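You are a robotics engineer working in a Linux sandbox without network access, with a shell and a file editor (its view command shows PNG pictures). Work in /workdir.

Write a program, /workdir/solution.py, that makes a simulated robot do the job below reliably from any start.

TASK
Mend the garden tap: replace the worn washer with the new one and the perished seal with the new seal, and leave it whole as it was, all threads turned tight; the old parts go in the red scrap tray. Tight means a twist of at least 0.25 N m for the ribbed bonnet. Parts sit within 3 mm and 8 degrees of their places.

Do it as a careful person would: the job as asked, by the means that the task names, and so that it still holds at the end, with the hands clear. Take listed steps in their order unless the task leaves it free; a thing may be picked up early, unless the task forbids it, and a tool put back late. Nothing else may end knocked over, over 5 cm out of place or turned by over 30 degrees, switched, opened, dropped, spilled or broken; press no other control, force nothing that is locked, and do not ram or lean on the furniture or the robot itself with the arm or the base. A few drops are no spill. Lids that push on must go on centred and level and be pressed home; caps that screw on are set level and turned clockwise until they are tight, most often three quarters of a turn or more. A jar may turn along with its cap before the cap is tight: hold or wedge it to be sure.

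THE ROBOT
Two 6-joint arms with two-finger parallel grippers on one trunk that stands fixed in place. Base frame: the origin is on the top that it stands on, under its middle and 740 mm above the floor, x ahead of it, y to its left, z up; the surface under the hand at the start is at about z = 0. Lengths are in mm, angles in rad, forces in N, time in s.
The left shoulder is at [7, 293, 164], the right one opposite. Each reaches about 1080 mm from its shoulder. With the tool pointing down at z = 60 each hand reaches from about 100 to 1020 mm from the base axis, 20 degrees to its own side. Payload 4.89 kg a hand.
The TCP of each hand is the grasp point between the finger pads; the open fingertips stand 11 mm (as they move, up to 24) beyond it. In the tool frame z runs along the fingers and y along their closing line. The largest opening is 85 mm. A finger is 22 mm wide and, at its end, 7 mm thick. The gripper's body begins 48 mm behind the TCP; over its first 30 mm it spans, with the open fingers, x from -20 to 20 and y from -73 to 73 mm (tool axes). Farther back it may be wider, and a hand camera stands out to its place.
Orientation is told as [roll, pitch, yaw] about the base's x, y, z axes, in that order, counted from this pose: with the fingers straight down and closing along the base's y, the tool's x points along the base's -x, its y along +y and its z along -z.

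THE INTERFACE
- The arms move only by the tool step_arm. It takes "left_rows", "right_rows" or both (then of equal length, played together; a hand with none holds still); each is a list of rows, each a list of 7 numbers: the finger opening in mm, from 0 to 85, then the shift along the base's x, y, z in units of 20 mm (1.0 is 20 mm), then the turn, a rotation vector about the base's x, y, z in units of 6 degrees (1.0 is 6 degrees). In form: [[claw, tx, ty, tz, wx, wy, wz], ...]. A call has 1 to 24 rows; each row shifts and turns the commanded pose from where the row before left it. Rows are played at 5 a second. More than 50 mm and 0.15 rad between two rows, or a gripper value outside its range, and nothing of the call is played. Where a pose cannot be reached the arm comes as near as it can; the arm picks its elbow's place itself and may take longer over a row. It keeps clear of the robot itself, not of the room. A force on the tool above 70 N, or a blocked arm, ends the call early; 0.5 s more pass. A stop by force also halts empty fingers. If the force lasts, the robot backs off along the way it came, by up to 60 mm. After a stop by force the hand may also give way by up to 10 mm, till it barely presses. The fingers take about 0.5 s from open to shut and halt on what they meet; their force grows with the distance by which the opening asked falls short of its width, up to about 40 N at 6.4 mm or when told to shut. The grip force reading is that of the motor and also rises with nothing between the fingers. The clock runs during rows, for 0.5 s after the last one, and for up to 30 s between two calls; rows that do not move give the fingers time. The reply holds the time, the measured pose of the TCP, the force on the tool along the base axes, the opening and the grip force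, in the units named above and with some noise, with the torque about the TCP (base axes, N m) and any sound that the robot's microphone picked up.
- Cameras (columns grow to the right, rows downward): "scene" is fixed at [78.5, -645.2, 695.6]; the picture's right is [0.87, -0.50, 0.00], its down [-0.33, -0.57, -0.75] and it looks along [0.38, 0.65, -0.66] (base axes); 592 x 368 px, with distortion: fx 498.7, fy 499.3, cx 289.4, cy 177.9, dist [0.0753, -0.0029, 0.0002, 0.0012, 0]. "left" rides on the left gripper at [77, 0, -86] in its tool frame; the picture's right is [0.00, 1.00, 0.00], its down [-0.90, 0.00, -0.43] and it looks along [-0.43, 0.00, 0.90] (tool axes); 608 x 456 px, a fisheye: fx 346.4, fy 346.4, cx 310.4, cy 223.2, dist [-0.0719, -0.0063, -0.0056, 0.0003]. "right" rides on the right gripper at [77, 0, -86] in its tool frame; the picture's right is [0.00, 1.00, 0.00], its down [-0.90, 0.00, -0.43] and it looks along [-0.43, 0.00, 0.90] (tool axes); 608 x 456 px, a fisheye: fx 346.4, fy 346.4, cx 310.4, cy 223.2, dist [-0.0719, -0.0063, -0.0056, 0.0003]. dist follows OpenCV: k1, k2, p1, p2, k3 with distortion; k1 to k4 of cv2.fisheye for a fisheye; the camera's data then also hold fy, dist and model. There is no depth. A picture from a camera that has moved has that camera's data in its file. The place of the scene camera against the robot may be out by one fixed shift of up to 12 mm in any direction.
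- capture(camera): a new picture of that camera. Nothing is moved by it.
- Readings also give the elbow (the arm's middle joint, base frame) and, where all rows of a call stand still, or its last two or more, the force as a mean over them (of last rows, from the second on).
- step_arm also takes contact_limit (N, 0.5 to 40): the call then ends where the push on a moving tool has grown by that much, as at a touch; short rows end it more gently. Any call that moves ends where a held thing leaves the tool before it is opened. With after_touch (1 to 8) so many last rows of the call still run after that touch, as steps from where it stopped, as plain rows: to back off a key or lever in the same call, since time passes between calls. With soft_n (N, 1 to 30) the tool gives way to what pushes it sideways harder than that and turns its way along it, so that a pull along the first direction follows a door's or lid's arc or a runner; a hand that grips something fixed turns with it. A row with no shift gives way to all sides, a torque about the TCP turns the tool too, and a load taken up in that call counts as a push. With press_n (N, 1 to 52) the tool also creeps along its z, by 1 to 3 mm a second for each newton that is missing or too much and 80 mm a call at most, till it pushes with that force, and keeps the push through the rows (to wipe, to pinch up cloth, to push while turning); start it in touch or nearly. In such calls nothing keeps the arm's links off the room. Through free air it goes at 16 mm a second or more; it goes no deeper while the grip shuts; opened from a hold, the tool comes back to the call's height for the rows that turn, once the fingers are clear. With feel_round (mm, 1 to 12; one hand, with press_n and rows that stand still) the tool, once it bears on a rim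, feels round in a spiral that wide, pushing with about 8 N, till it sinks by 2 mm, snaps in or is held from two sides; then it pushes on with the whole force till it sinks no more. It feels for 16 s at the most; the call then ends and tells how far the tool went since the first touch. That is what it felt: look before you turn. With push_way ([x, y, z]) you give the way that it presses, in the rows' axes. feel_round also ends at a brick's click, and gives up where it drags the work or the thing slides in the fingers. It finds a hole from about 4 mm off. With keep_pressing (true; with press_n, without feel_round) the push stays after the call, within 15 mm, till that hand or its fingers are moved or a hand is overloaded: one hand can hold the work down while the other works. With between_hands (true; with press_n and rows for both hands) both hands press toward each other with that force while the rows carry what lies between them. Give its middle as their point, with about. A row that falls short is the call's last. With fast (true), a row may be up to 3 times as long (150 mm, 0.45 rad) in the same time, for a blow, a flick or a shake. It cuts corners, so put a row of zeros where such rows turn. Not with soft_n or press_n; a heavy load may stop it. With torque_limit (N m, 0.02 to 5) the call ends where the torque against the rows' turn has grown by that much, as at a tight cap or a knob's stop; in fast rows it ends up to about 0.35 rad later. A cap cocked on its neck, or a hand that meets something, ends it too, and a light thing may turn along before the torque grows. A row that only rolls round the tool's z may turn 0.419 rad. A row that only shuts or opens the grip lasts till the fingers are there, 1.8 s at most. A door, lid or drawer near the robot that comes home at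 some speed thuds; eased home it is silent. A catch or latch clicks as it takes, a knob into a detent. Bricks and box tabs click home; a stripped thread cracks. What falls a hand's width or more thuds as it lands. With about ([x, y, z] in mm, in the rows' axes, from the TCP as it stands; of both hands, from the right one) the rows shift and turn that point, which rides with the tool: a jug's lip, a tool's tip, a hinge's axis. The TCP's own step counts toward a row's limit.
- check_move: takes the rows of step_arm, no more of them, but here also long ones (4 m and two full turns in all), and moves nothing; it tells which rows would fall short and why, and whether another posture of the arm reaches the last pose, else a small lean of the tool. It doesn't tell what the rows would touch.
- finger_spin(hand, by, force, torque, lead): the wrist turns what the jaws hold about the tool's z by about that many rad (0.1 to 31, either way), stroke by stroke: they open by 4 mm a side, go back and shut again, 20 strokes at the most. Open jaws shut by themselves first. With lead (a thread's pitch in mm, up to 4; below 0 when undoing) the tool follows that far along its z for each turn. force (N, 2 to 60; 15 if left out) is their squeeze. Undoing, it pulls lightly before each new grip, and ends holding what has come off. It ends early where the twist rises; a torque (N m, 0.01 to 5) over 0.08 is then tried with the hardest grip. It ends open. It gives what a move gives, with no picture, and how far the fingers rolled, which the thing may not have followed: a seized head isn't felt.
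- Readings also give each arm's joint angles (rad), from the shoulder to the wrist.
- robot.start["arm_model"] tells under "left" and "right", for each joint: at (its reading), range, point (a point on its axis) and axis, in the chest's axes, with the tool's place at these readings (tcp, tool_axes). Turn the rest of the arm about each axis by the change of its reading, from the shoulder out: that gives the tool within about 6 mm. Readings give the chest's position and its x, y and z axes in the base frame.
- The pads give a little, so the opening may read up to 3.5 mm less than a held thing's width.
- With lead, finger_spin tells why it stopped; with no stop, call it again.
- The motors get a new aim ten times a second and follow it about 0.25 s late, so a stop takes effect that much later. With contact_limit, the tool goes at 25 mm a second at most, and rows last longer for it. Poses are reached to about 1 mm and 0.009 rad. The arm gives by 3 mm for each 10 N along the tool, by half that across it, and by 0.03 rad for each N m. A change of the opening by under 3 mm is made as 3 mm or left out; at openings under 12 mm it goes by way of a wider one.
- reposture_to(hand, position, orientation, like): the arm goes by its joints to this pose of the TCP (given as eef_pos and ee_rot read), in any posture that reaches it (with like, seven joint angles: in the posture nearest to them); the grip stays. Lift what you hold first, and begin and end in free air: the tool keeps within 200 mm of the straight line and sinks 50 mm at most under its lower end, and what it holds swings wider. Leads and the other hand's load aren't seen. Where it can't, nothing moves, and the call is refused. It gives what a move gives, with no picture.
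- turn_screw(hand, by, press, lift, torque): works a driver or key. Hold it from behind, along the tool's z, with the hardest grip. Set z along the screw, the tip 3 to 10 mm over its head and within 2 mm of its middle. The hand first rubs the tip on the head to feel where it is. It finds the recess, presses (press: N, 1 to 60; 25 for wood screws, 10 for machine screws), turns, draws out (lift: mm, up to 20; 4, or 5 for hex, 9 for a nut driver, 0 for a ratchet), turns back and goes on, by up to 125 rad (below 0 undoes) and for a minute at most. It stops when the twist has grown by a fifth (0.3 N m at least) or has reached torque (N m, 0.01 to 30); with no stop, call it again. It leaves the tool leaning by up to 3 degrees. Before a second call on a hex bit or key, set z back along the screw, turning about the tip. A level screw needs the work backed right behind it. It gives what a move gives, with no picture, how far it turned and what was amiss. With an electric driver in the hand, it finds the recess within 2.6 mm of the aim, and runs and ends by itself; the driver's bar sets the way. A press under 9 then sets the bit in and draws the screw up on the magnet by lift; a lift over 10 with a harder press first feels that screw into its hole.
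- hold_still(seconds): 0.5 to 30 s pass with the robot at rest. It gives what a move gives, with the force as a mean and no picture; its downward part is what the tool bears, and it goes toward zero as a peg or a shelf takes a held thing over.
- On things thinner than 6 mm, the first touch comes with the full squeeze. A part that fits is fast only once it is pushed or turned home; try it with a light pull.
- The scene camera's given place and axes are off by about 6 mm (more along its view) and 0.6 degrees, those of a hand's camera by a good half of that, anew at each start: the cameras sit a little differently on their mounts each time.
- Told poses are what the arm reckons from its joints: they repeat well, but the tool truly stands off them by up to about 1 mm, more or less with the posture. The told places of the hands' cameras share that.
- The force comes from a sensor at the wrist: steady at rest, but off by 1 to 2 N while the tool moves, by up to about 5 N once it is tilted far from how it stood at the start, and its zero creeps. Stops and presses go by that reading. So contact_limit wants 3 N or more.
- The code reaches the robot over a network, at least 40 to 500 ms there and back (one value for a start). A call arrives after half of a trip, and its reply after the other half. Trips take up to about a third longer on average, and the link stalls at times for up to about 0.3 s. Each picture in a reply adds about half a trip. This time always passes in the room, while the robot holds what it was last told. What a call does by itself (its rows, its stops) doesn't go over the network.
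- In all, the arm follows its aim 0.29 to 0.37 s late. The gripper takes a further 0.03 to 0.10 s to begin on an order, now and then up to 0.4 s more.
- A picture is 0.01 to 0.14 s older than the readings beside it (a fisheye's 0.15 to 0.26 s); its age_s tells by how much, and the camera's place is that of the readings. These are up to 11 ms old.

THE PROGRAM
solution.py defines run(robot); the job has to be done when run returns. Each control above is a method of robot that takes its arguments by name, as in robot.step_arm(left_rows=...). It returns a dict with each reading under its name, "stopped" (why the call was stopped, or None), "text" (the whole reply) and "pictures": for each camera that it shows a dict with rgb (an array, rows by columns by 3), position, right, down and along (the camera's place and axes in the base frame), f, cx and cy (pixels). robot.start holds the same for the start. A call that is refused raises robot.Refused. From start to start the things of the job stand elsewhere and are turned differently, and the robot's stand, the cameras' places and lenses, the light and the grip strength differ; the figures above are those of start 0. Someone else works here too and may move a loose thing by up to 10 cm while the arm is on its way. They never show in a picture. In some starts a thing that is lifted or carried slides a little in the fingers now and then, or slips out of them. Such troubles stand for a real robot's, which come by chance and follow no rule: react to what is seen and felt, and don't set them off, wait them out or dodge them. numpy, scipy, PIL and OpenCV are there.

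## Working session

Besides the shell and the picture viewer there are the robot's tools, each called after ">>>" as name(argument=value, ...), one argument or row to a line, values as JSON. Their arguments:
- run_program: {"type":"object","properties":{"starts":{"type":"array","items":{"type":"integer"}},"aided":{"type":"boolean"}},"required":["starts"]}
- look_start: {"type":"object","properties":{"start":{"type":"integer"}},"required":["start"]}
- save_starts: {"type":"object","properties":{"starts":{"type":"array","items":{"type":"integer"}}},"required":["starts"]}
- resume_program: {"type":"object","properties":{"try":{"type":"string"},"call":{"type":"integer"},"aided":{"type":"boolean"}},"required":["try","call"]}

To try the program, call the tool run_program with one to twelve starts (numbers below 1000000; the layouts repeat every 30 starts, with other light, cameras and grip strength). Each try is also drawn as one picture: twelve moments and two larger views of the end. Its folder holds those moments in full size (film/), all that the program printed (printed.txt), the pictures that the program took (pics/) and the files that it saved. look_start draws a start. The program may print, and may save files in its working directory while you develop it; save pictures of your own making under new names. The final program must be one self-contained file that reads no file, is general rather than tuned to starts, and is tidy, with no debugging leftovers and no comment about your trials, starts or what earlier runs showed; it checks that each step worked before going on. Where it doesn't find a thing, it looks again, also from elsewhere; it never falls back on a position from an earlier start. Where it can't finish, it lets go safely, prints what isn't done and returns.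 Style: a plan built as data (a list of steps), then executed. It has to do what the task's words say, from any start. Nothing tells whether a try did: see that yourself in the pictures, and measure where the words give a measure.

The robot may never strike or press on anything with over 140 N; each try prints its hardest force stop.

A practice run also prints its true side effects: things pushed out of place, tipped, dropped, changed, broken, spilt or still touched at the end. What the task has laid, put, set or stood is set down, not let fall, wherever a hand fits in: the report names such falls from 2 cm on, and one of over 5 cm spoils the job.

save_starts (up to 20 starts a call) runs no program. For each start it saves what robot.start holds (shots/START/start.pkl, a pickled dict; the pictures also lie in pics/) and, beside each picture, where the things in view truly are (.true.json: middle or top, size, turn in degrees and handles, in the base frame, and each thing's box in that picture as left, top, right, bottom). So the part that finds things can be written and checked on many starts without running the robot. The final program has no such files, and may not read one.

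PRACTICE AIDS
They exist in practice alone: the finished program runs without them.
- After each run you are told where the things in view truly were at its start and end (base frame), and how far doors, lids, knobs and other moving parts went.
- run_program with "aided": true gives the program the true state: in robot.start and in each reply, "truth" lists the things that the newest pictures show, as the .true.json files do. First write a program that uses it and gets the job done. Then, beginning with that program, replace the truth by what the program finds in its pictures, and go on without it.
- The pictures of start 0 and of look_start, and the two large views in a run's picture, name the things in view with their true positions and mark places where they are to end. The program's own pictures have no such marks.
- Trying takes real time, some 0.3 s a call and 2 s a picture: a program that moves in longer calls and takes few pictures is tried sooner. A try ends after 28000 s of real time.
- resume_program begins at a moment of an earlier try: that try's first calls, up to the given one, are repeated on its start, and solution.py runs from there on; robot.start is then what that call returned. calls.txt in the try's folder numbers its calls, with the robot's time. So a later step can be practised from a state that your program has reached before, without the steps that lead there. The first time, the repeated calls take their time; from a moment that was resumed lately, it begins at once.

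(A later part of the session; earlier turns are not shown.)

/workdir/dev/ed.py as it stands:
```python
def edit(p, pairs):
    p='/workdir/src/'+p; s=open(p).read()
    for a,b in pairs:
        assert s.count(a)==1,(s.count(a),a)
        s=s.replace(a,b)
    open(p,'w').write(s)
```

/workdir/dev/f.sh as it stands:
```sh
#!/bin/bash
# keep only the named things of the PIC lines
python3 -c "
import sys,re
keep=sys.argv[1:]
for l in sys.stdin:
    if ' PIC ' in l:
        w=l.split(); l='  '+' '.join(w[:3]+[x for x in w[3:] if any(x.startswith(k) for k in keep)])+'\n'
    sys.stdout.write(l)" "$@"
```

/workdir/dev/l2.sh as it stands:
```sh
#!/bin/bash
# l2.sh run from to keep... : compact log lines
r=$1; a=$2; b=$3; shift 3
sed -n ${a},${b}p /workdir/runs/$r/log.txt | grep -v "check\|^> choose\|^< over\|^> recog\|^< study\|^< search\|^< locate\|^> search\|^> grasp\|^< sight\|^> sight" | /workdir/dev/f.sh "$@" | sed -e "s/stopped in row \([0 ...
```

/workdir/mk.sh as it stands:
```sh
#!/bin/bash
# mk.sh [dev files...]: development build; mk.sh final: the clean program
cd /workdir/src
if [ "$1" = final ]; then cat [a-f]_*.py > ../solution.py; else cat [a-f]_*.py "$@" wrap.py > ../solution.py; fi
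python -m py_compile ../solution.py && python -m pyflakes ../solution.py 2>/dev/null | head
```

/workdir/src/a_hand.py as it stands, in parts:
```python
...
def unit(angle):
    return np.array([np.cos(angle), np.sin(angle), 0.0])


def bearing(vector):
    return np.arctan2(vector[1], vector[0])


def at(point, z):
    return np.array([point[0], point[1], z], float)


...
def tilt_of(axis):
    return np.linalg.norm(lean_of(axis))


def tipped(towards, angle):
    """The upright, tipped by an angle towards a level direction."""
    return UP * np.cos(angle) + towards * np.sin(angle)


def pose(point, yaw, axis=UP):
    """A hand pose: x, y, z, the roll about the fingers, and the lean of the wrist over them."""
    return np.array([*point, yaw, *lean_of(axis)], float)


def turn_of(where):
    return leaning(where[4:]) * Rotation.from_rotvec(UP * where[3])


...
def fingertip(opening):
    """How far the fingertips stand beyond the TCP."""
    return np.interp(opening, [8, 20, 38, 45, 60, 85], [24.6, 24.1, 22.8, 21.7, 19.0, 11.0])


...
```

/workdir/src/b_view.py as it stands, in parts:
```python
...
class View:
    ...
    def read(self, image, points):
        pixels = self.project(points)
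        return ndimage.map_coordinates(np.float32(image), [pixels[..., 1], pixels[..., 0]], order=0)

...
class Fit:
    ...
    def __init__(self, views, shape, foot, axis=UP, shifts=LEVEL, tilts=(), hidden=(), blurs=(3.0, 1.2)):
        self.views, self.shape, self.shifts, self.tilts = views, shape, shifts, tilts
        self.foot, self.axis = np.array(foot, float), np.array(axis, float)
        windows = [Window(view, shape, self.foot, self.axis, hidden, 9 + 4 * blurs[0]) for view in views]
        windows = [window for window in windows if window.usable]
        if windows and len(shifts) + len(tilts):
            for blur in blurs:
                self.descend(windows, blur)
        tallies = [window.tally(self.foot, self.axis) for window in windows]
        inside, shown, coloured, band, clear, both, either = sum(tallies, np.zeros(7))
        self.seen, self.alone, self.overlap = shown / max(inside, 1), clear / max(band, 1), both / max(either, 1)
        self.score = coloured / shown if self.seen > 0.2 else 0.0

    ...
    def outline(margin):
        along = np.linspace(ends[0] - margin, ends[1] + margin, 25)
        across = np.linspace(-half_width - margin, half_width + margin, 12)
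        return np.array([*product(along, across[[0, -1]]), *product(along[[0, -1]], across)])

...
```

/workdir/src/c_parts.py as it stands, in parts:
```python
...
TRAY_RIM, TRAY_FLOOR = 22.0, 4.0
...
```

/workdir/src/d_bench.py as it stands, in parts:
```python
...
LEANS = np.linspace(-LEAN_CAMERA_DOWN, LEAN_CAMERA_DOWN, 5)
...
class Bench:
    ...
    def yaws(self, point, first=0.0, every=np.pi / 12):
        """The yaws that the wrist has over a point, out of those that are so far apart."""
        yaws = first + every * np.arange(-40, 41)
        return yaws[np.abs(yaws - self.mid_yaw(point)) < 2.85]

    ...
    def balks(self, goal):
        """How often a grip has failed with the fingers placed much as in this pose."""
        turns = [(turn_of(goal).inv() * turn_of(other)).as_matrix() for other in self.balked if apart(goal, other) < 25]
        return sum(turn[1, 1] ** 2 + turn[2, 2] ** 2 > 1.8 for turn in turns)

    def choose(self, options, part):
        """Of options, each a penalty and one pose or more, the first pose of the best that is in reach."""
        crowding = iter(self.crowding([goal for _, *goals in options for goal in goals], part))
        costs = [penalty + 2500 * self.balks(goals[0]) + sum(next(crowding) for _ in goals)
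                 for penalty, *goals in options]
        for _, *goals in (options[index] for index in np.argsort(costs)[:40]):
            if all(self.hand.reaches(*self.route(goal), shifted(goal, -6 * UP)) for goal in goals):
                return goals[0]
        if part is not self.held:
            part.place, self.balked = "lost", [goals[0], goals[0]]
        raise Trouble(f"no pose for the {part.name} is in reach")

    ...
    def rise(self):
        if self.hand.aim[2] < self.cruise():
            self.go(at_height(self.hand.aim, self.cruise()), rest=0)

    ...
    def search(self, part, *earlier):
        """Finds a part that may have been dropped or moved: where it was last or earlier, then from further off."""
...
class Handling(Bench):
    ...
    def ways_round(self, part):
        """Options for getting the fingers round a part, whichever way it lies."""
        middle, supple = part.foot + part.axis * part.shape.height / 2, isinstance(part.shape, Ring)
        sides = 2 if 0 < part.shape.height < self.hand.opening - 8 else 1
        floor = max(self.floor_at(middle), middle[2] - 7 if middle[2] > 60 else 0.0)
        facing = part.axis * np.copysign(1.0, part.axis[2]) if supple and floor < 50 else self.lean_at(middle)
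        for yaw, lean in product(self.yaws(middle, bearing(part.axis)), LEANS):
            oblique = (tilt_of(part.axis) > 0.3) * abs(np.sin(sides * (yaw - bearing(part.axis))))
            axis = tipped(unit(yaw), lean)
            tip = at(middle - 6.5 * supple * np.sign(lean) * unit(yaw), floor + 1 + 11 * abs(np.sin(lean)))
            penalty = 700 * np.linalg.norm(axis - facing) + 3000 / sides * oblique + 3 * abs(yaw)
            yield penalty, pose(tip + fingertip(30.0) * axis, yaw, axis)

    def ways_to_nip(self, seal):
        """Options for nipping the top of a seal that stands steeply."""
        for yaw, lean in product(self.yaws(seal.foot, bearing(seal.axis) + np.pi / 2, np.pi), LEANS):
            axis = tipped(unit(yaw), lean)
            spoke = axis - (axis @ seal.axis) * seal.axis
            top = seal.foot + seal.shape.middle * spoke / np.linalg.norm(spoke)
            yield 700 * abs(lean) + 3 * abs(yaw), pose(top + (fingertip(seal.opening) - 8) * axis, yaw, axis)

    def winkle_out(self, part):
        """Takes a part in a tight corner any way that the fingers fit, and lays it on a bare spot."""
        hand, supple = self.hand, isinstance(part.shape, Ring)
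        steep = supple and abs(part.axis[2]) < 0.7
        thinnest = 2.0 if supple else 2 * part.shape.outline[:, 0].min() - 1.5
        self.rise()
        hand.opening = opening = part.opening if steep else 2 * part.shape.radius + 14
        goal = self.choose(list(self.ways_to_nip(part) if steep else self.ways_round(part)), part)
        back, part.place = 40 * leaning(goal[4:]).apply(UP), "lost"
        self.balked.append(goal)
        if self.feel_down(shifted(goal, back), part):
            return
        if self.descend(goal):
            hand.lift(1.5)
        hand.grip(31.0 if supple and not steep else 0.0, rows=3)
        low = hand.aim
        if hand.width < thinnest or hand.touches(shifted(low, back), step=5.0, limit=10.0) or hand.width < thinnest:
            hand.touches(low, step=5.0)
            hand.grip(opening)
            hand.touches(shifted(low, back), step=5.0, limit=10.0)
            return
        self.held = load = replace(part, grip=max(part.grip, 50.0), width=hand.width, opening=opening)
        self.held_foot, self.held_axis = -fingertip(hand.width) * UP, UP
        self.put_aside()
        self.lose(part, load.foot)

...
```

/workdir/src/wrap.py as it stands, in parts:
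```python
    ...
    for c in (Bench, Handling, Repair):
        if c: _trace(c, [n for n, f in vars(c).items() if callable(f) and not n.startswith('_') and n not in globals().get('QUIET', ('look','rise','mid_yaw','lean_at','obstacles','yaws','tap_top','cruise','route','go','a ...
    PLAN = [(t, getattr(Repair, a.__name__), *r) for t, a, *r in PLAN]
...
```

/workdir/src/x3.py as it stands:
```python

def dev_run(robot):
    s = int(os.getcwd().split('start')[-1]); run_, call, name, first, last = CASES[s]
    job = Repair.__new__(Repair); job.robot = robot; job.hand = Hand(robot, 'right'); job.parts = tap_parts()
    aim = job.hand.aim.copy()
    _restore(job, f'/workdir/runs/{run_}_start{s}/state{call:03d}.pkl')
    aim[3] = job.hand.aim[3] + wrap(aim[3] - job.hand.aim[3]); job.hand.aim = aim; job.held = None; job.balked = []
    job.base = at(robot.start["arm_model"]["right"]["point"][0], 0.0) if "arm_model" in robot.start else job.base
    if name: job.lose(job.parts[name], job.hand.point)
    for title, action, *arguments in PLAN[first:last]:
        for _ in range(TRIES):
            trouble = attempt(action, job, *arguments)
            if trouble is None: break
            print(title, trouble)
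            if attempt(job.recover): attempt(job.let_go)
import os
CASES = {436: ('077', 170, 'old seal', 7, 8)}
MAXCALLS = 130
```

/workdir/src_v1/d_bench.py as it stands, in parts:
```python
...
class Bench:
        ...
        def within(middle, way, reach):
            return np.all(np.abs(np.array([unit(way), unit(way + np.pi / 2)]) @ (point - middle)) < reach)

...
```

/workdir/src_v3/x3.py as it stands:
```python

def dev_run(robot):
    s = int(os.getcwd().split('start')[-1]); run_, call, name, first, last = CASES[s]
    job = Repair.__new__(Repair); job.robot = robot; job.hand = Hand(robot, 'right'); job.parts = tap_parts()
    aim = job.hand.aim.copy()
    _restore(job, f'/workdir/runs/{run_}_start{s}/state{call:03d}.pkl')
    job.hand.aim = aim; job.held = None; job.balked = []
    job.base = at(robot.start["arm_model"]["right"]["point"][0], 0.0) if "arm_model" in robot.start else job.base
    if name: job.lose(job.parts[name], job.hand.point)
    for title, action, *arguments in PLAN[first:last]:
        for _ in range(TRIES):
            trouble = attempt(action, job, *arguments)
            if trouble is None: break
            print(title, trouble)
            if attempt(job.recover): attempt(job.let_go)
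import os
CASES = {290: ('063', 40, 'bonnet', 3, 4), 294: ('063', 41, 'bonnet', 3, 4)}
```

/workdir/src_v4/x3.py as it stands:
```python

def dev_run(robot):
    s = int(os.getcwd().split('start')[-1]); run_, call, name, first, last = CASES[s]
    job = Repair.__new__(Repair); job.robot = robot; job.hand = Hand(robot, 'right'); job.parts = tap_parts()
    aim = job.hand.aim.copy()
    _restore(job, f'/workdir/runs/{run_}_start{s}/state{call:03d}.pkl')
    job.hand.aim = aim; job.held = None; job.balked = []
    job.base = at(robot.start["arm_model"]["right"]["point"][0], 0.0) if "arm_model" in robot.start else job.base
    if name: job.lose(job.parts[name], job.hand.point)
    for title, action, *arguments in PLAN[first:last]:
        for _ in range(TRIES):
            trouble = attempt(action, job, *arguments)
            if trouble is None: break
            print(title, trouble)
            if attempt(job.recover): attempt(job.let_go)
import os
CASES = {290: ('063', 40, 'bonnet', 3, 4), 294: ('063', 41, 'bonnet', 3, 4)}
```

```bash
cd /workdir && head -5 runs/077_start433/printed.txt; n=$(grep -n "DROP spindle" runs/077_start433/log.txt | head -1 | cut -d: -f1); dev/l2.sh 077_start433 $n $((n+420)) spindle worwash | grep  "AT \|^> \(turn\|wink\|pick\|fetch\)\|^< choose\|<!\|DROP\|grasp" | cut -c1-125 | head -50
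```

```text
pull off the handwheel: the handwheel slipped out of the fingers
lift out the spindle: the spindle slipped out of the fingers
take out the worn washer and ease the new seal up on its bobbin: the worn washer is not to be seen
take out the worn washer and ease the new seal up on its bobbin: the worn washer is not to be seen
take out the worn washer and ease the new seal up on its bobbin: the worn washer is not to be seen
DROP spindle [244.7,-19.1,202.4]
<! put_aside Trouble('the spindle slipped out of the fingers') 
<! take_off Trouble('the spindle slipped out of the fingers') 
> fetch ['spindle'] 
< grasp False
< grasp_in_tap False
   AT spindle lost [267.93 -49.65 124.75] tilt 0 way 0 [sc 0.74 al 0.81 seen 0.69 ov 0.62]
   AT spindle bench [366.05 -51.08   8.67] tilt 95 way -108 [sc 0.98 al 0.90 seen 1.00 ov 0.81]
> turn_up ['spindle'] 
< choose [362.56,-61.54,26.76,1.25,0.66,-0.22]
< grasp True
< choose [185.69,88.78,39.98,1.05,-0.83,0.48]
   AT spindle bench [176.74  73.02  30.25] tilt 0 way 0 [sc 0.97 al 1.00 seen 1.00 ov 0.89]
> pick_up ['spindle'] {'just_seen': True}
< choose [176.74,73.02,55.5,-0.26,0.0,0.0]
   AT spindle bench [176.84  72.9   30.25] tilt 0 way 0 [sc 0.98 al 1.00 seen 1.00 ov 0.90]
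< grasp True
< choose [175.68,72.0,55.8,0.0,0.0,0.0]
> fetch ['worn washer'] 
< grasp False
< grasp_in_tap False
   AT worn washer lost [267.93 -49.65 104.5 ] tilt 0 way 0 [sc 0.98 al 1.00 seen 1.00 ov 0.90]
   AT worn washer bench [ 400.97 -151.33    7.34] tilt 102 way 91 [sc 0.93 al 1.00 seen 0.97 ov 0.82]
> turn_up ['worn washer'] 
< choose [400.72,-138.99,27.88,-1.55,-0.35,-0.01]
< grasp False
   AT worn washer bench [ 400.16 -150.98    7.34] tilt 102 way 92 [sc 0.85 al 1.00 seen 0.97 ov 0.74]
> turn_up ['worn washer'] 
< choose [399.76,-138.64,27.88,-1.54,-0.35,-0.01]
< grasp False
   AT worn washer bench [ 400.22 -150.83    7.34] tilt 102 way 92 [sc 0.87 al 1.00 seen 0.96 ov 0.76]
> winkle_out ['worn washer'] 
< choose [385.17,-151.3,25.97,3.17,0.02,-0.7]
   AT worn washer lost [ 400.22 -150.83    7.34] tilt 102 way 92 [sc 0.87 al 1.00 seen 0.96 ov 0.76]
<! search Trouble('the worn washer is not to be seen') 
<! locate Trouble('the worn washer is not to be seen') 
<! fetch Trouble('the worn washer is not to be seen') 
<! raise_new_seal Trouble('the worn washer is not to be seen') 
> fetch ['worn washer'] 
< grasp False
< grasp_in_tap False
   AT worn washer lost [267.93 -49.65 104.5 ] tilt 0 way 0 [sc 0.87 al 1.00 seen 0.96 ov 0.76]
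   AT worn washer lost [267.93 -49.65 104.5 ] tilt 0 way 0 [sc 0.87 al 1.00 seen 0.96 ov 0.76]
<! search Trouble('the worn washer is not to be seen') 
<! locate Trouble('the worn washer is not to be seen') 
<! fetch Trouble('the worn washer is not to be seen') 
<! raise_new_seal Trouble('the worn washer is not to be seen') 
> fetch ['worn washer'] 
< grasp False
< grasp_in_tap False
```

```bash
cd /workdir && python - <<'E'
exec(open('/workdir/dev/ed.py').read())
edit('d_bench.py',[
('''    def choose(self, options, part):
        """Of options, each a penalty and one pose or more, the first pose of the best that is in reach."""
        crowding = iter(self.crowding([goal for _, *goals in options for goal in goals], part))
        costs = [penalty + 2500 * self.balks(goals[0]) + sum(next(crowding) for _ in goals)
                 for penalty, *goals in options]
        for _, *goals in (options[index] for index in np.argsort(costs)[:40]):
''','''    def straddles(self, goal):
        """Whether the fingers would have the tray's wall between them."""
        tips = goal[:3] + turn_of(goal).apply([(0, side * self.hand.opening / 2, -24) for side in (1, -1)])
        return tips[0, 2] < TRAY_RIM and sum(within(tip, self.tray, self.tray_way, (65, 45)) for tip in tips) == 1

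    def costs(self, options, part):
        """What speaks against each option; an option is a penalty and one pose or more."""
        crowding = iter(self.crowding([goal for _, *goals in options for goal in goals], part))
        return [penalty + 2500 * self.balks(goals[0]) + 9000 * self.straddles(goals[0])
                + sum(next(crowding) for _ in goals) for penalty, *goals in options]

    def choose(self, options, part):
        """The first pose of the best option that is in reach."""
        for _, *goals in (options[index] for index in np.argsort(self.costs(options, part))[:40]):
'''),
('''        for yaw, lean in product(self.yaws(middle, bearing(part.axis)), LEANS):
            oblique = (tilt_of(part.axis) > 0.3) * abs(np.sin(sides * (yaw - bearing(part.axis))))
            axis = tipped(unit(yaw), lean)
            tip = at(middle - 6.5 * supple * np.sign(lean) * unit(yaw), floor + 1 + 11 * abs(np.sin(lean)))
            penalty = 700 * np.linalg.norm(axis - facing) + 3000 / sides * oblique + 3 * abs(yaw)
            yield penalty, pose(tip + fingertip(30.0) * axis, yaw, axis)
''','''        for yaw, lean in product(self.yaws(middle, bearing(part.axis)), LEANS):
            oblique = (tilt_of(part.axis) > 0.3) * abs(np.sin(sides * (yaw - bearing(part.axis))))
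            axis = tipped(unit(yaw), lean)
            penalty = 700 * np.linalg.norm(axis - facing) + 3000 / sides * oblique + 3 * abs(yaw)
            for aside in (-6.5 * np.sign(lean),) if supple else (0.0, 5.0, -5.0):
                tip = at(middle + aside * unit(yaw), floor + 1 + 11 * abs(np.sin(lean)))
                yield penalty + 30 * abs(aside), pose(tip + fingertip(self.hand.opening - 14) * axis, yaw, axis)
'''),
('''        hand, supple = self.hand, isinstance(part.shape, Ring)
        steep = supple and abs(part.axis[2]) < 0.7
        thinnest = 2.0 if supple else 2 * part.shape.outline[:, 0].min() - 1.5
        self.rise()
        hand.opening = opening = part.opening if steep else 2 * part.shape.radius + 14
        goal = self.choose(list(self.ways_to_nip(part) if steep else self.ways_round(part)), part)
''','''        def options(opening):
            hand.opening = opening
            return list(self.ways_to_nip(part) if steep else self.ways_round(part))

        hand, supple, across = self.hand, isinstance(part.shape, Ring), 2 * part.shape.radius
        steep = supple and abs(part.axis[2]) < 0.7
        thinnest = 2.0 if supple else 2 * part.shape.outline[:, 0].min() - 1.5
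        self.rise()
        openings = [part.opening] if steep else [across + 14, max(across, part.shape.height) + 14]
        opening = min(openings, key=lambda opening: min(self.costs(options(opening), part)) + 5 * opening)
        goal = self.choose(options(opening), part)
'''),
])
edit('wrap.py',[("'ways_down',","'ways_down','costs','straddles',")])
E
grep -n "STATE" runs/077_start427/log.txt | tail -3;  grep -n "STATE" runs/077_start433/log.txt | tail -3; grep -n -A1 "> winkle_out" runs/077_start427/log.txt runs/077_start433/log.txt | cut -c1-120| head; grep -n -A1 "> turn_up \['worn" runs/077_start433/log.txt | cut -c1-100; grep -n "DROP\|STATE" runs/077_start441/log.txt | tail -3;  grep -n "DROP\|STATE" runs/077_start422/log.txt | tail -3; grep -A4 "DROP bonnet" runs/077_start441/log.txt | cut -c1-80;  grep -A6 "DROP new" runs/077_start422/log.txt | cut -c1-80
```

```text
1120:STATE after screw_on_bonnet call 635
1151:STATE after press_on_handwheel call 650
1155:STATE after stand_clear call 652
74:STATE after take_off call 46
131:STATE after unscrew_bonnet call 89
275:STATE after take_off call 164
runs/077_start427/log.txt:839:> winkle_out ['spindle'] 
runs/077_start427/log.txt-840-  #470 step1 t868 [178.9, 228.8, 168.6] [0.002, 0.0, 3.142] F [-0.8, -0.5, 0.0] Tz -0.01 w
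--
runs/077_start433/log.txt:374:> winkle_out ['worn washer'] 
runs/077_start433/log.txt-375-  #215 step1 t336 [400.9, -167.9, 156.2] [0.002, 0.0, 0.0] F [-0.4, -0.3, 0.2] Tz 0.02 w 7
--
runs/077_start433/log.txt:623:> winkle_out ['worn washer'] 
runs/077_start433/log.txt-624-  #385 step1 t537 [400.8, -142.3, 156.0] [-0.005, 0.002, -0.002] F [-0.8, 0.0, 0.2] Tz 0.0
320:> turn_up ['worn washer'] 
321-  #188 step1 t285 [398.8, -151.9, 155.4] [0.002, -0.003, 0.002] F [-0.2, -0.2, -0.4] Tz 0.0 w 70
--
346:> turn_up ['worn washer'] 
347-  #200 step1 t309 [401.2, -167.9, 156.6] [0.002, -0.005, -0.007] F [-0.6, -0.6, 0.2] Tz 0.0 w 70
620:DROP spindle [164.3, -18.4, 202.7]
786:STATE after drop_in call 461
811:DROP bonnet [287.3, 97.9, 206.1]
337:STATE after scrap_old_seal call 198
397:STATE after hang_new_seal call 230
417:DROP new washer [267.6, -49.4, 178.5]
DROP bonnet [287.3, 97.9, 206.1]
  #472 step2 t710 [287.2, 97.8, 205.9] [0.0, -0.001, 0.599] F [0.8, -0.3, 0.3] T
  #473 step2 t711 [287.2, 97.8, 205.9] [0.0, -0.001, 0.599] F [0.5, -0.4, 0.5] T
<! offer Trouble('the bonnet slipped out of the fingers') 
<! screw_on_bonnet Trouble('the bonnet slipped out of the fingers') 
DROP new washer [267.6, -49.4, 178.5]
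  #238 step2 t437 [267.3, -48.3, 178.3] [-0.003, 0.0, 0.0] F [0.6, -0.4, -0.5] T
  #239 step2 t439 [267.3, -48.3, 178.3] [-0.003, 0.0, 0.0] F [0.5, -0.1, -0.3] T
<! offer Trouble('the new washer slipped out of the fingers') 
<! drop_in Trouble('the new washer slipped out of the fingers') 
> recover [] 
> drop_in ['new washer'] 
```

```bash
cd /workdir && awk '/STATE/{s=$0} /DROP spindle/{print s; exit}' runs/077_start427/log.txt; python - <<'E'
exec(open('/workdir/dev/ed.py').read())
import re
L=open('/workdir/runs/077_start427/log.txt').read(); st=int(re.findall(r'STATE .* call (\d+)',L[:L.index('DROP spindle')])[-1])
edit('x3.py',[("CASES = {436: ('077', 170, 'old seal', 7, 8)}",f"CASES = {{427: ('077', {st}, 'spindle', 11, 12), 433: ('077', 164, None, 5, 6), 441: ('077', 461, 'bonnet', 12, 13), 422: ('077', 230, 'new washer', 9, 10)}}"),("MAXCALLS = 130","MAXCALLS = 260")])
E
./mk.sh x3.py; for r in 427:410 433:164 441:474 422:240; do sed -n "${r#*:}p" runs/077_start${r%:*}/calls.txt; done
```

```text
STATE after seat_new_seal call 400
410 763.4 s step_arm
164 259.5 s step_arm
474 711.2 s check_move
240 442.5 s step_arm
```

>>> resume_program(
  try="runs/077_start433",
  call=164,
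  aided=true,
)

```text
start 433: the program ran to its end; ended at 498 s after 158 calls; force stops 0; side effects: none; picture: runs/082_start433/film.png
truly, at the start (base frame, mm): new washer middle [353.0, -29.0, 16.0], turned 37.0 degrees; new seal middle [248.0, -195.0, 21.0], turned -92.0 degrees; brass spindle middle [268.0, -50.0, 125.0], turned -90.0 degrees; ribbed bonnet middle [268.0, -50.0, 110.0], turned -90.0 degrees; blue handwheel middle [268.0, -50.0, 152.0], turned -90.0 degrees; perished seal middle [268.0, -50.0, 90.0], turned -90.0 degrees; tap scrap top [288.0, 200.0, 4.0], turned -90.0 degrees; garden tap leaflet middle [504.0, -183.0, 133.0], turned -93.0 degrees; lid middle [678.0, 430.0, 153.0], turned -90.0 degrees; penetrating oil can middle [678.0, 430.0, 81.0], turned -90.0 degrees; steel parts dish middle [648.0, -570.0, 21.0], turned -90.0 degrees
truly, at the end (base frame, mm): new washer middle [353.0, -29.0, 16.0], turned 38.0 degrees; new seal middle [251.0, -197.0, 22.0], turned -93.0 degrees; brass spindle middle [175.0, 72.0, 30.0], turned 61.0 degrees; ribbed bonnet middle [177.0, -100.0, 19.0], turned 129.0 degrees; blue handwheel middle [172.0, -14.0, 11.0], turned -31.0 degrees; worn washer middle [247.0, -194.0, 38.0], turned -89.0 degrees; perished seal middle [267.0, -50.0, 90.0], turned -90.0 degrees; tap scrap top [288.0, 200.0, 4.0], turned -90.0 degrees; single bobbin block middle [248.0, -195.0, 11.0], turned -92.0 degrees; garden tap leaflet middle [510.0, -185.0, 133.0], turned -94.0 degrees; red scrap tray middle [288.0, 200.0, 11.0], turned -90.0 degrees
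```

>>> resume_program(
  try="runs/077_start422",
  call=240,
  aided=true,
)

```text
start 422: the program ran to its end; ended at 828 s after 244 calls; force stops 0; side effects: none; picture: runs/083_start422/film.png
truly, at the start (base frame, mm): new washer middle [378.0, -117.0, 16.0], turned -77.0 degrees; new seal middle [284.0, -216.0, 21.0], turned -117.0 degrees; ribbed bonnet middle [268.0, -50.0, 110.0], turned -90.0 degrees; blue handwheel middle [268.0, -50.0, 152.0], turned -90.0 degrees; perished seal middle [268.0, -50.0, 90.0], turned -90.0 degrees; tap scrap top [288.0, 200.0, 4.0], turned -90.0 degrees; garden tap leaflet middle [527.0, -91.0, 133.0], turned -96.0 degrees; red scrap tray middle [288.0, 200.0, 11.0], turned -90.0 degrees; lid middle [678.0, 430.0, 153.0], turned -90.0 degrees
truly, at the end (base frame, mm): new washer middle [268.0, -49.0, 104.0], turned -119.0 degrees; new seal middle [269.0, -49.0, 99.0], turned 137.0 degrees; brass spindle middle [361.0, 56.0, 30.0], turned -3.0 degrees; ribbed bonnet middle [173.0, -4.0, 19.0], turned 79.0 degrees; blue handwheel middle [177.0, -99.0, 11.0], turned 0.0 degrees; worn washer middle [288.0, 227.0, 20.0], turned 1.0 degrees; perished seal middle [289.0, 174.0, 6.0], turned 120.0 degrees; tap scrap top [289.0, 199.0, 4.0], turned -90.0 degrees; single bobbin block middle [288.0, -214.0, 11.0], turned -117.0 degrees; garden tap leaflet middle [527.0, -91.0, 133.0], turned -96.0 degrees; red scrap tray middle [289.0, 199.0, 11.0], turned -90.0 degrees
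put in the new washer the new washer is not to be seen
```

```bash
cd /workdir; for r in 082_start433 083_start422; do dev/l2.sh $r 1 900 worwash newwash | grep  "AT \|^> \(turn\|wink\|pick\|fetch\|study\)\|^< choose\|<!\|DROP\|grasp" | cut -c1-115 | head -42; echo; done
```

```text
> fetch ['worn washer'] 
< grasp False
< grasp_in_tap False
> study ['worn washer',[267.93,-49.65,88.0]] 
   AT worn washer lost [267.93 -49.65 104.5 ] tilt 0 way 0 
> study ['worn washer',[398.46,-151.72,0.0]] 
   AT worn washer bench [ 399.68 -151.79    7.34] tilt 102 way 91 [sc 0.92 al 1.00 seen 0.96 ov 0.80]
> turn_up ['worn washer'] 
< choose [399.44,-139.45,27.88,1.59,-0.35,-0.01]
< grasp False
> study ['worn washer',[399.99,-167.93,10.77]] 
   AT worn washer bench [ 400.35 -151.01    7.34] tilt 102 way 92 [sc 0.87 al 1.00 seen 0.96 ov 0.75]
> turn_up ['worn washer'] 
< choose [399.84,-138.68,27.88,-1.53,-0.35,-0.01]
< grasp False
> study ['worn washer',[401.01,-167.14,10.77]] 
   AT worn washer bench [ 400.48 -150.72    7.34] tilt 102 way 92 [sc 0.87 al 1.00 seen 0.95 ov 0.77]
> winkle_out ['worn washer'] 
< choose [387.54,-151.13,26.53,0.03,0.01,-0.35]
< choose [364.0,92.0,24.6,0.0,0.0,0.0]
> study ['worn washer',[364.6,91.2,0.0]] 
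   AT worn washer bench [372.86 107.48  10.13] tilt 96 way 89 [sc 0.77 al 1.00 seen 0.99 ov 0.67]
> turn_up ['worn washer'] 
< choose [373.24,124.34,28.63,-1.59,-0.7,0.02]
< grasp False
> study ['worn washer',[372.49,91.08,11.93]] 
   AT worn washer bench [388.16 110.13  10.14] tilt 84 way 120 [sc 0.79 al 1.00 seen 0.99 ov 0.67]
> turn_up ['worn washer'] 
< choose [379.81,124.79,26.2,-1.05,-0.61,-0.35]
< grasp True
< choose [371.25,104.56,34.34,1.05,-0.67,0.38]
> study ['worn washer',[364.32,91.39,0.0]] 
   AT worn washer bench [366.8   94.29  16.5 ] tilt 0 way 0 [sc 1.00 al 1.00 seen 1.00 ov 0.90]
> pick_up ['worn washer'] {'just_seen': True}
< choose [366.8,94.29,44.5,0.52,0.0,0.0]
   AT worn washer bench [367.44  94.77  16.5 ] tilt 0 way 0 [sc 1.00 al 1.00 seen 1.00 ov 0.90]
< grasp True
> study ['new seal',[248.16,-195.12,21.0]] 
   AT new seal bench [ 248.13 -194.49   23.51] tilt 2 way -158 [sc 1.00 al 1.00 seen 1.00 ov 0.74]
< choose [248.5,-194.49,67.3,0.0,0.0,0.0]
< choose [248.13,-194.49,38.0,-0.03,0.0,0.0]
< choose [237.61,-191.27,46.0,1.27,0.0,0.0]

> fetch ['new washer'] 
< grasp False
< grasp_in_tap False
> study ['new washer',[268.28,-49.36,88.0]] 
   AT new washer lost [268.28 -49.36 104.5 ] tilt 0 way 0 [sc 0.00 al 1.00 seen 0.18 ov 0.90]
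> study ['new washer',[253.03,-85.24,0.0]] 
   AT new washer bench [259.59 -82.69  17.34] tilt 102 way -154 [sc 0.98 al 1.00 seen 0.21 ov 0.85]
> turn_up ['new washer'] 
< choose [244.56,-90.07,36.9,0.46,0.31,-0.63]
< grasp False
> study ['new washer',[274.08,-75.58,20.77]] 
   AT new washer lost [259.59 -82.69  17.34] tilt 102 way -154 [sc 0.00 al 1.00 seen 0.18 ov 0.87]
> study ['new washer',[-73.26,-291.93,0.0]] 
   AT new washer lost [259.59 -82.69  17.34] tilt 102 way -154 [sc 0.17 al 1.00 seen 1.00 ov 0.13]
<! search Trouble('the new washer is not to be seen') 
<! locate Trouble('the new washer is not to be seen') 
<! fetch Trouble('the new washer is not to be seen') 
<! drop_in Trouble('the new washer is not to be seen') 
> fetch ['new washer'] 
< grasp False
< grasp_in_tap False
> study ['new washer',[268.28,-49.36,88.0]] 
   AT new washer lost [268.28 -49.36 104.5 ] tilt 0 way 0 [sc 0.00 al 1.00 seen 0.18 ov 0.87]
> study ['new washer',[257.51,-82.17,0.0]] 
   AT new washer bench [259.27 -82.9   17.34] tilt 102 way -154 [sc 0.98 al 1.00 seen 0.20 ov 0.86]
> winkle_out ['new washer'] 
< choose [268.03,-100.79,35.8,-1.12,0.63,0.31]
> study ['new washer',[273.77,-75.8,20.77]] 
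   AT new washer bench [249.47 -83.28  17.34] tilt 102 way -171 [sc 0.97 al 1.00 seen 0.31 ov 0.84]
> turn_up ['new washer'] 
< choose [230.09,-86.35,33.55,3.3,0.16,-0.99]
< grasp True
< choose [176.0,100.47,34.12,-1.57,-0.7,-0.0]
> study ['new washer',[175.62,84.16,0.0]] 
   AT new washer bench [176.39  90.47   7.34] tilt 102 way 90 [sc 0.98 al 1.00 seen 0.73 ov 0.89]
> turn_up ['new washer'] 
< choose [176.37,97.8,25.6,1.57,0.0,0.0]
< grasp True
< choose [187.89,104.59,26.4,1.05,-0.0,0.0]
> study ['new washer',[176.29,84.2,10.77]] 
   AT new washer bench [184.61  97.8    7.34] tilt 102 way 60 [sc 0.99 al 1.00 seen 0.72 ov 0.88]
> turn_up ['new washer'] 
```

```bash
cd /workdir && python - <<'E'
exec(open('/workdir/dev/ed.py').read())
edit('b_view.py',[("self.score = coloured / shown if self.seen > 0.2 else 0.0","self.score = coloured / shown if self.seen > 0.4 / max(len(views), 2) else 0.0")])
E
./mk.sh x3.py
```

```text
(no output)
```

>>> resume_program(
  try="runs/077_start427",
  call=410,
  aided=true,
)

```text
start 427: the program ran to its end; ended at 1047 s after 166 calls; force stops 0; side effects: none; picture: runs/084_start427/film.png
truly, at the start (base frame, mm): new washer middle [237.0, -224.0, 16.0], turned 35.0 degrees; new seal middle [349.0, -84.0, 21.0], turned -97.0 degrees; ribbed bonnet middle [218.0, -50.0, 110.0], turned -90.0 degrees; blue handwheel middle [218.0, -50.0, 152.0], turned -90.0 degrees; perished seal middle [218.0, -50.0, 90.0], turned -90.0 degrees; tap scrap top [238.0, 200.0, 4.0], turned -90.0 degrees; garden tap leaflet middle [534.0, 54.0, 133.0], turned -95.0 degrees; single bobbin block middle [349.0, -84.0, 11.0], turned -97.0 degrees; lid middle [628.0, 430.0, 153.0], turned -90.0 degrees
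truly, at the end (base frame, mm): new washer middle [218.0, -50.0, 104.0], turned -163.0 degrees; new seal middle [218.0, -50.0, 90.0], turned 29.0 degrees; brass spindle middle [219.0, -50.0, 125.0], turned 50.0 degrees; ribbed bonnet middle [312.0, 19.0, 19.0], turned 63.0 degrees; blue handwheel middle [128.0, -104.0, 11.0], turned 34.0 degrees; worn washer middle [244.0, 226.0, 20.0], turned -1.0 degrees; perished seal middle [241.0, 174.0, 6.0], turned 119.0 degrees; tap scrap top [243.0, 197.0, 4.0], turned -91.0 degrees; single bobbin block middle [344.0, -81.0, 11.0], turned -97.0 degrees; red scrap tray middle [243.0, 197.0, 11.0], turned -91.0 degrees; garden tap leaflet middle [534.0, 54.0, 133.0], turned -95.0 degrees
```

>>> resume_program(
  try="runs/077_start441",
  call=473,
  aided=true,
)

```text
start 441: the program ran to its end; ended at 957 s after 149 calls; force stops 0; side effects: none; picture: runs/085_start441/film.png
truly, at the start (base frame, mm): new washer middle [247.0, -236.0, 16.0], turned -34.0 degrees; new seal middle [262.0, -102.0, 21.0], turned -108.0 degrees; brass spindle middle [218.0, 50.0, 125.0], turned -90.0 degrees; ribbed bonnet middle [218.0, 50.0, 110.0], turned -90.0 degrees; blue handwheel middle [218.0, 50.0, 152.0], turned -90.0 degrees; perished seal middle [218.0, 50.0, 90.0], turned -90.0 degrees; tap scrap top [238.0, 300.0, 4.0], turned -90.0 degrees; lid middle [628.0, 530.0, 153.0], turned -90.0 degrees; penetrating oil can middle [628.0, 530.0, 81.0], turned -90.0 degrees; garden tap leaflet middle [487.0, 31.0, 133.0], turned -97.0 degrees; red scrap tray middle [238.0, 300.0, 11.0], turned -90.0 degrees
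truly, at the end (base frame, mm): new washer middle [218.0, 50.0, 104.0], turned 111.0 degrees; new seal middle [218.0, 50.0, 90.0], turned 165.0 degrees; brass spindle middle [219.0, 50.0, 125.0], turned -96.0 degrees; ribbed bonnet middle [218.0, 50.0, 110.0], turned -99.0 degrees; blue handwheel middle [124.0, 96.0, 11.0], turned 0.0 degrees; worn washer middle [239.0, 330.0, 20.0], turned 0.0 degrees; perished seal middle [240.0, 272.0, 6.0], turned 135.0 degrees; tap scrap top [238.0, 300.0, 4.0], turned -90.0 degrees; single bobbin block middle [262.0, -101.0, 11.0], turned -110.0 degrees; garden tap leaflet middle [487.0, 31.0, 133.0], turned -97.0 degrees; red scrap tray middle [238.0, 300.0, 11.0], turned -90.0 degrees
```

```bash
cd /workdir; python - <<'E'
import glob,re,numpy as np
for f in sorted(glob.glob('runs/0[5-7]*/log.txt')):
    L=open(f).read()
    tap=re.search(r'handwhe\[(-?\d+),(-?\d+),152',L)
    for m in re.finditer(r'DROP handwheel \[(.*)\]',L):
        p=np.array(eval(m.group(1))); t=np.array([int(tap.group(1)),int(tap.group(2))]) if tap else p[:2]
        e=re.search(r'handwhe\[(-?\d+),(-?\d+),(-?\d+)\](/\d+)?',L[m.end():])
        print(f[5:17],'from tap',(p[:2]-t).round(),'z',p[2],'->',e and (np.array([int(e.group(1)),int(e.group(2))])-p[:2]).round(),e and e.group(3),e and e.group(4))
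E
n=$(grep -n "slipped" runs/070_start371/log.txt 2>/dev/null | head -2); echo $n; ls runs/070_start371 | head
```

```text
057_start182 from tap [-92. -32.] z 203.3 -> [ -991. -3018.] -719 /90
057_start186 from tap [-67. -45.] z 203.7 -> [-98.   5.] 11 /180
057_start187 from tap [-78. -42.] z 203.6 -> [-2464.   -67.] -719 /90
060_start213 from tap [94. 56.] z 203.3 -> [81.  9.] 11 /180
060_start216 from tap [-45. -40.] z 203.8 -> None None None
060_start219 from tap [ 92. 201.] z 329.9 -> [ 323. -187.] 11 /180
060_start227 from tap [64. 17.] z 203.3 -> [ 48. -31.] 11 /180
060_start230 from tap [-77. -42.] z 203.7 -> [-149.  165.] 21 /90
077_start420 from tap [-26.  -8.] z 203.9 -> [-1234. -2297.] -719 /90
077_start425 from tap [-87.  14.] z 203.4 -> [-54.  52.] 11 /180
077_start427 from tap [-38. -23.] z 203.4 -> [-51.   3.] 21 /90
077_start430 from tap [-58.  55.] z 203.3 -> [-801. -481.] -719 /90
077_start433 from tap [-100.   34.] z 203.5 -> [4. 2.] 11 /180
077_start438 from tap [-91.  29.] z 204.1 -> [ -13. -113.] 11 /180
077_start444 from tap [-39. -16.] z 204.0 -> [-33.  13.] 21 /90
077_start447 from tap [-105.  -19.] z 204.4 -> [ -0. -59.] 11 None
077_start449 from tap [-66.  25.] z 203.7 -> None None None

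calls.txt
film.png
printed.txt
solution.py
```

```bash
cd /workdir && grep -n "todo = " src/x2.py; sed -e "s/s.rnd.sample(\[[^]]*\], [0-9])/s.rnd.sample(['bonnet', 'bonnet', 'spindle', 'new washer', 'worn washer', 'old seal', 'new seal'], 2)/" src/x2.py > src/x10.py; grep -n "todo = " src/x10.py; ./mk.sh x10.py; cp -r src src_v5a
```

```text
8:        names = list(tap_parts()); s.rnd.shuffle(names); s.todo = {n: s.rnd.choice([1, 1, 2] if 'seal' not in n and n != 'new washer' else [1]) for n in [n for n in names if n != "handwheel"][:3]}
8:        names = list(tap_parts()); s.rnd.shuffle(names); s.todo = {n: s.rnd.choice([1, 1, 2] if 'seal' not in n and n != 'new washer' else [1]) for n in [n for n in names if n != "handwheel"][:3]}
```

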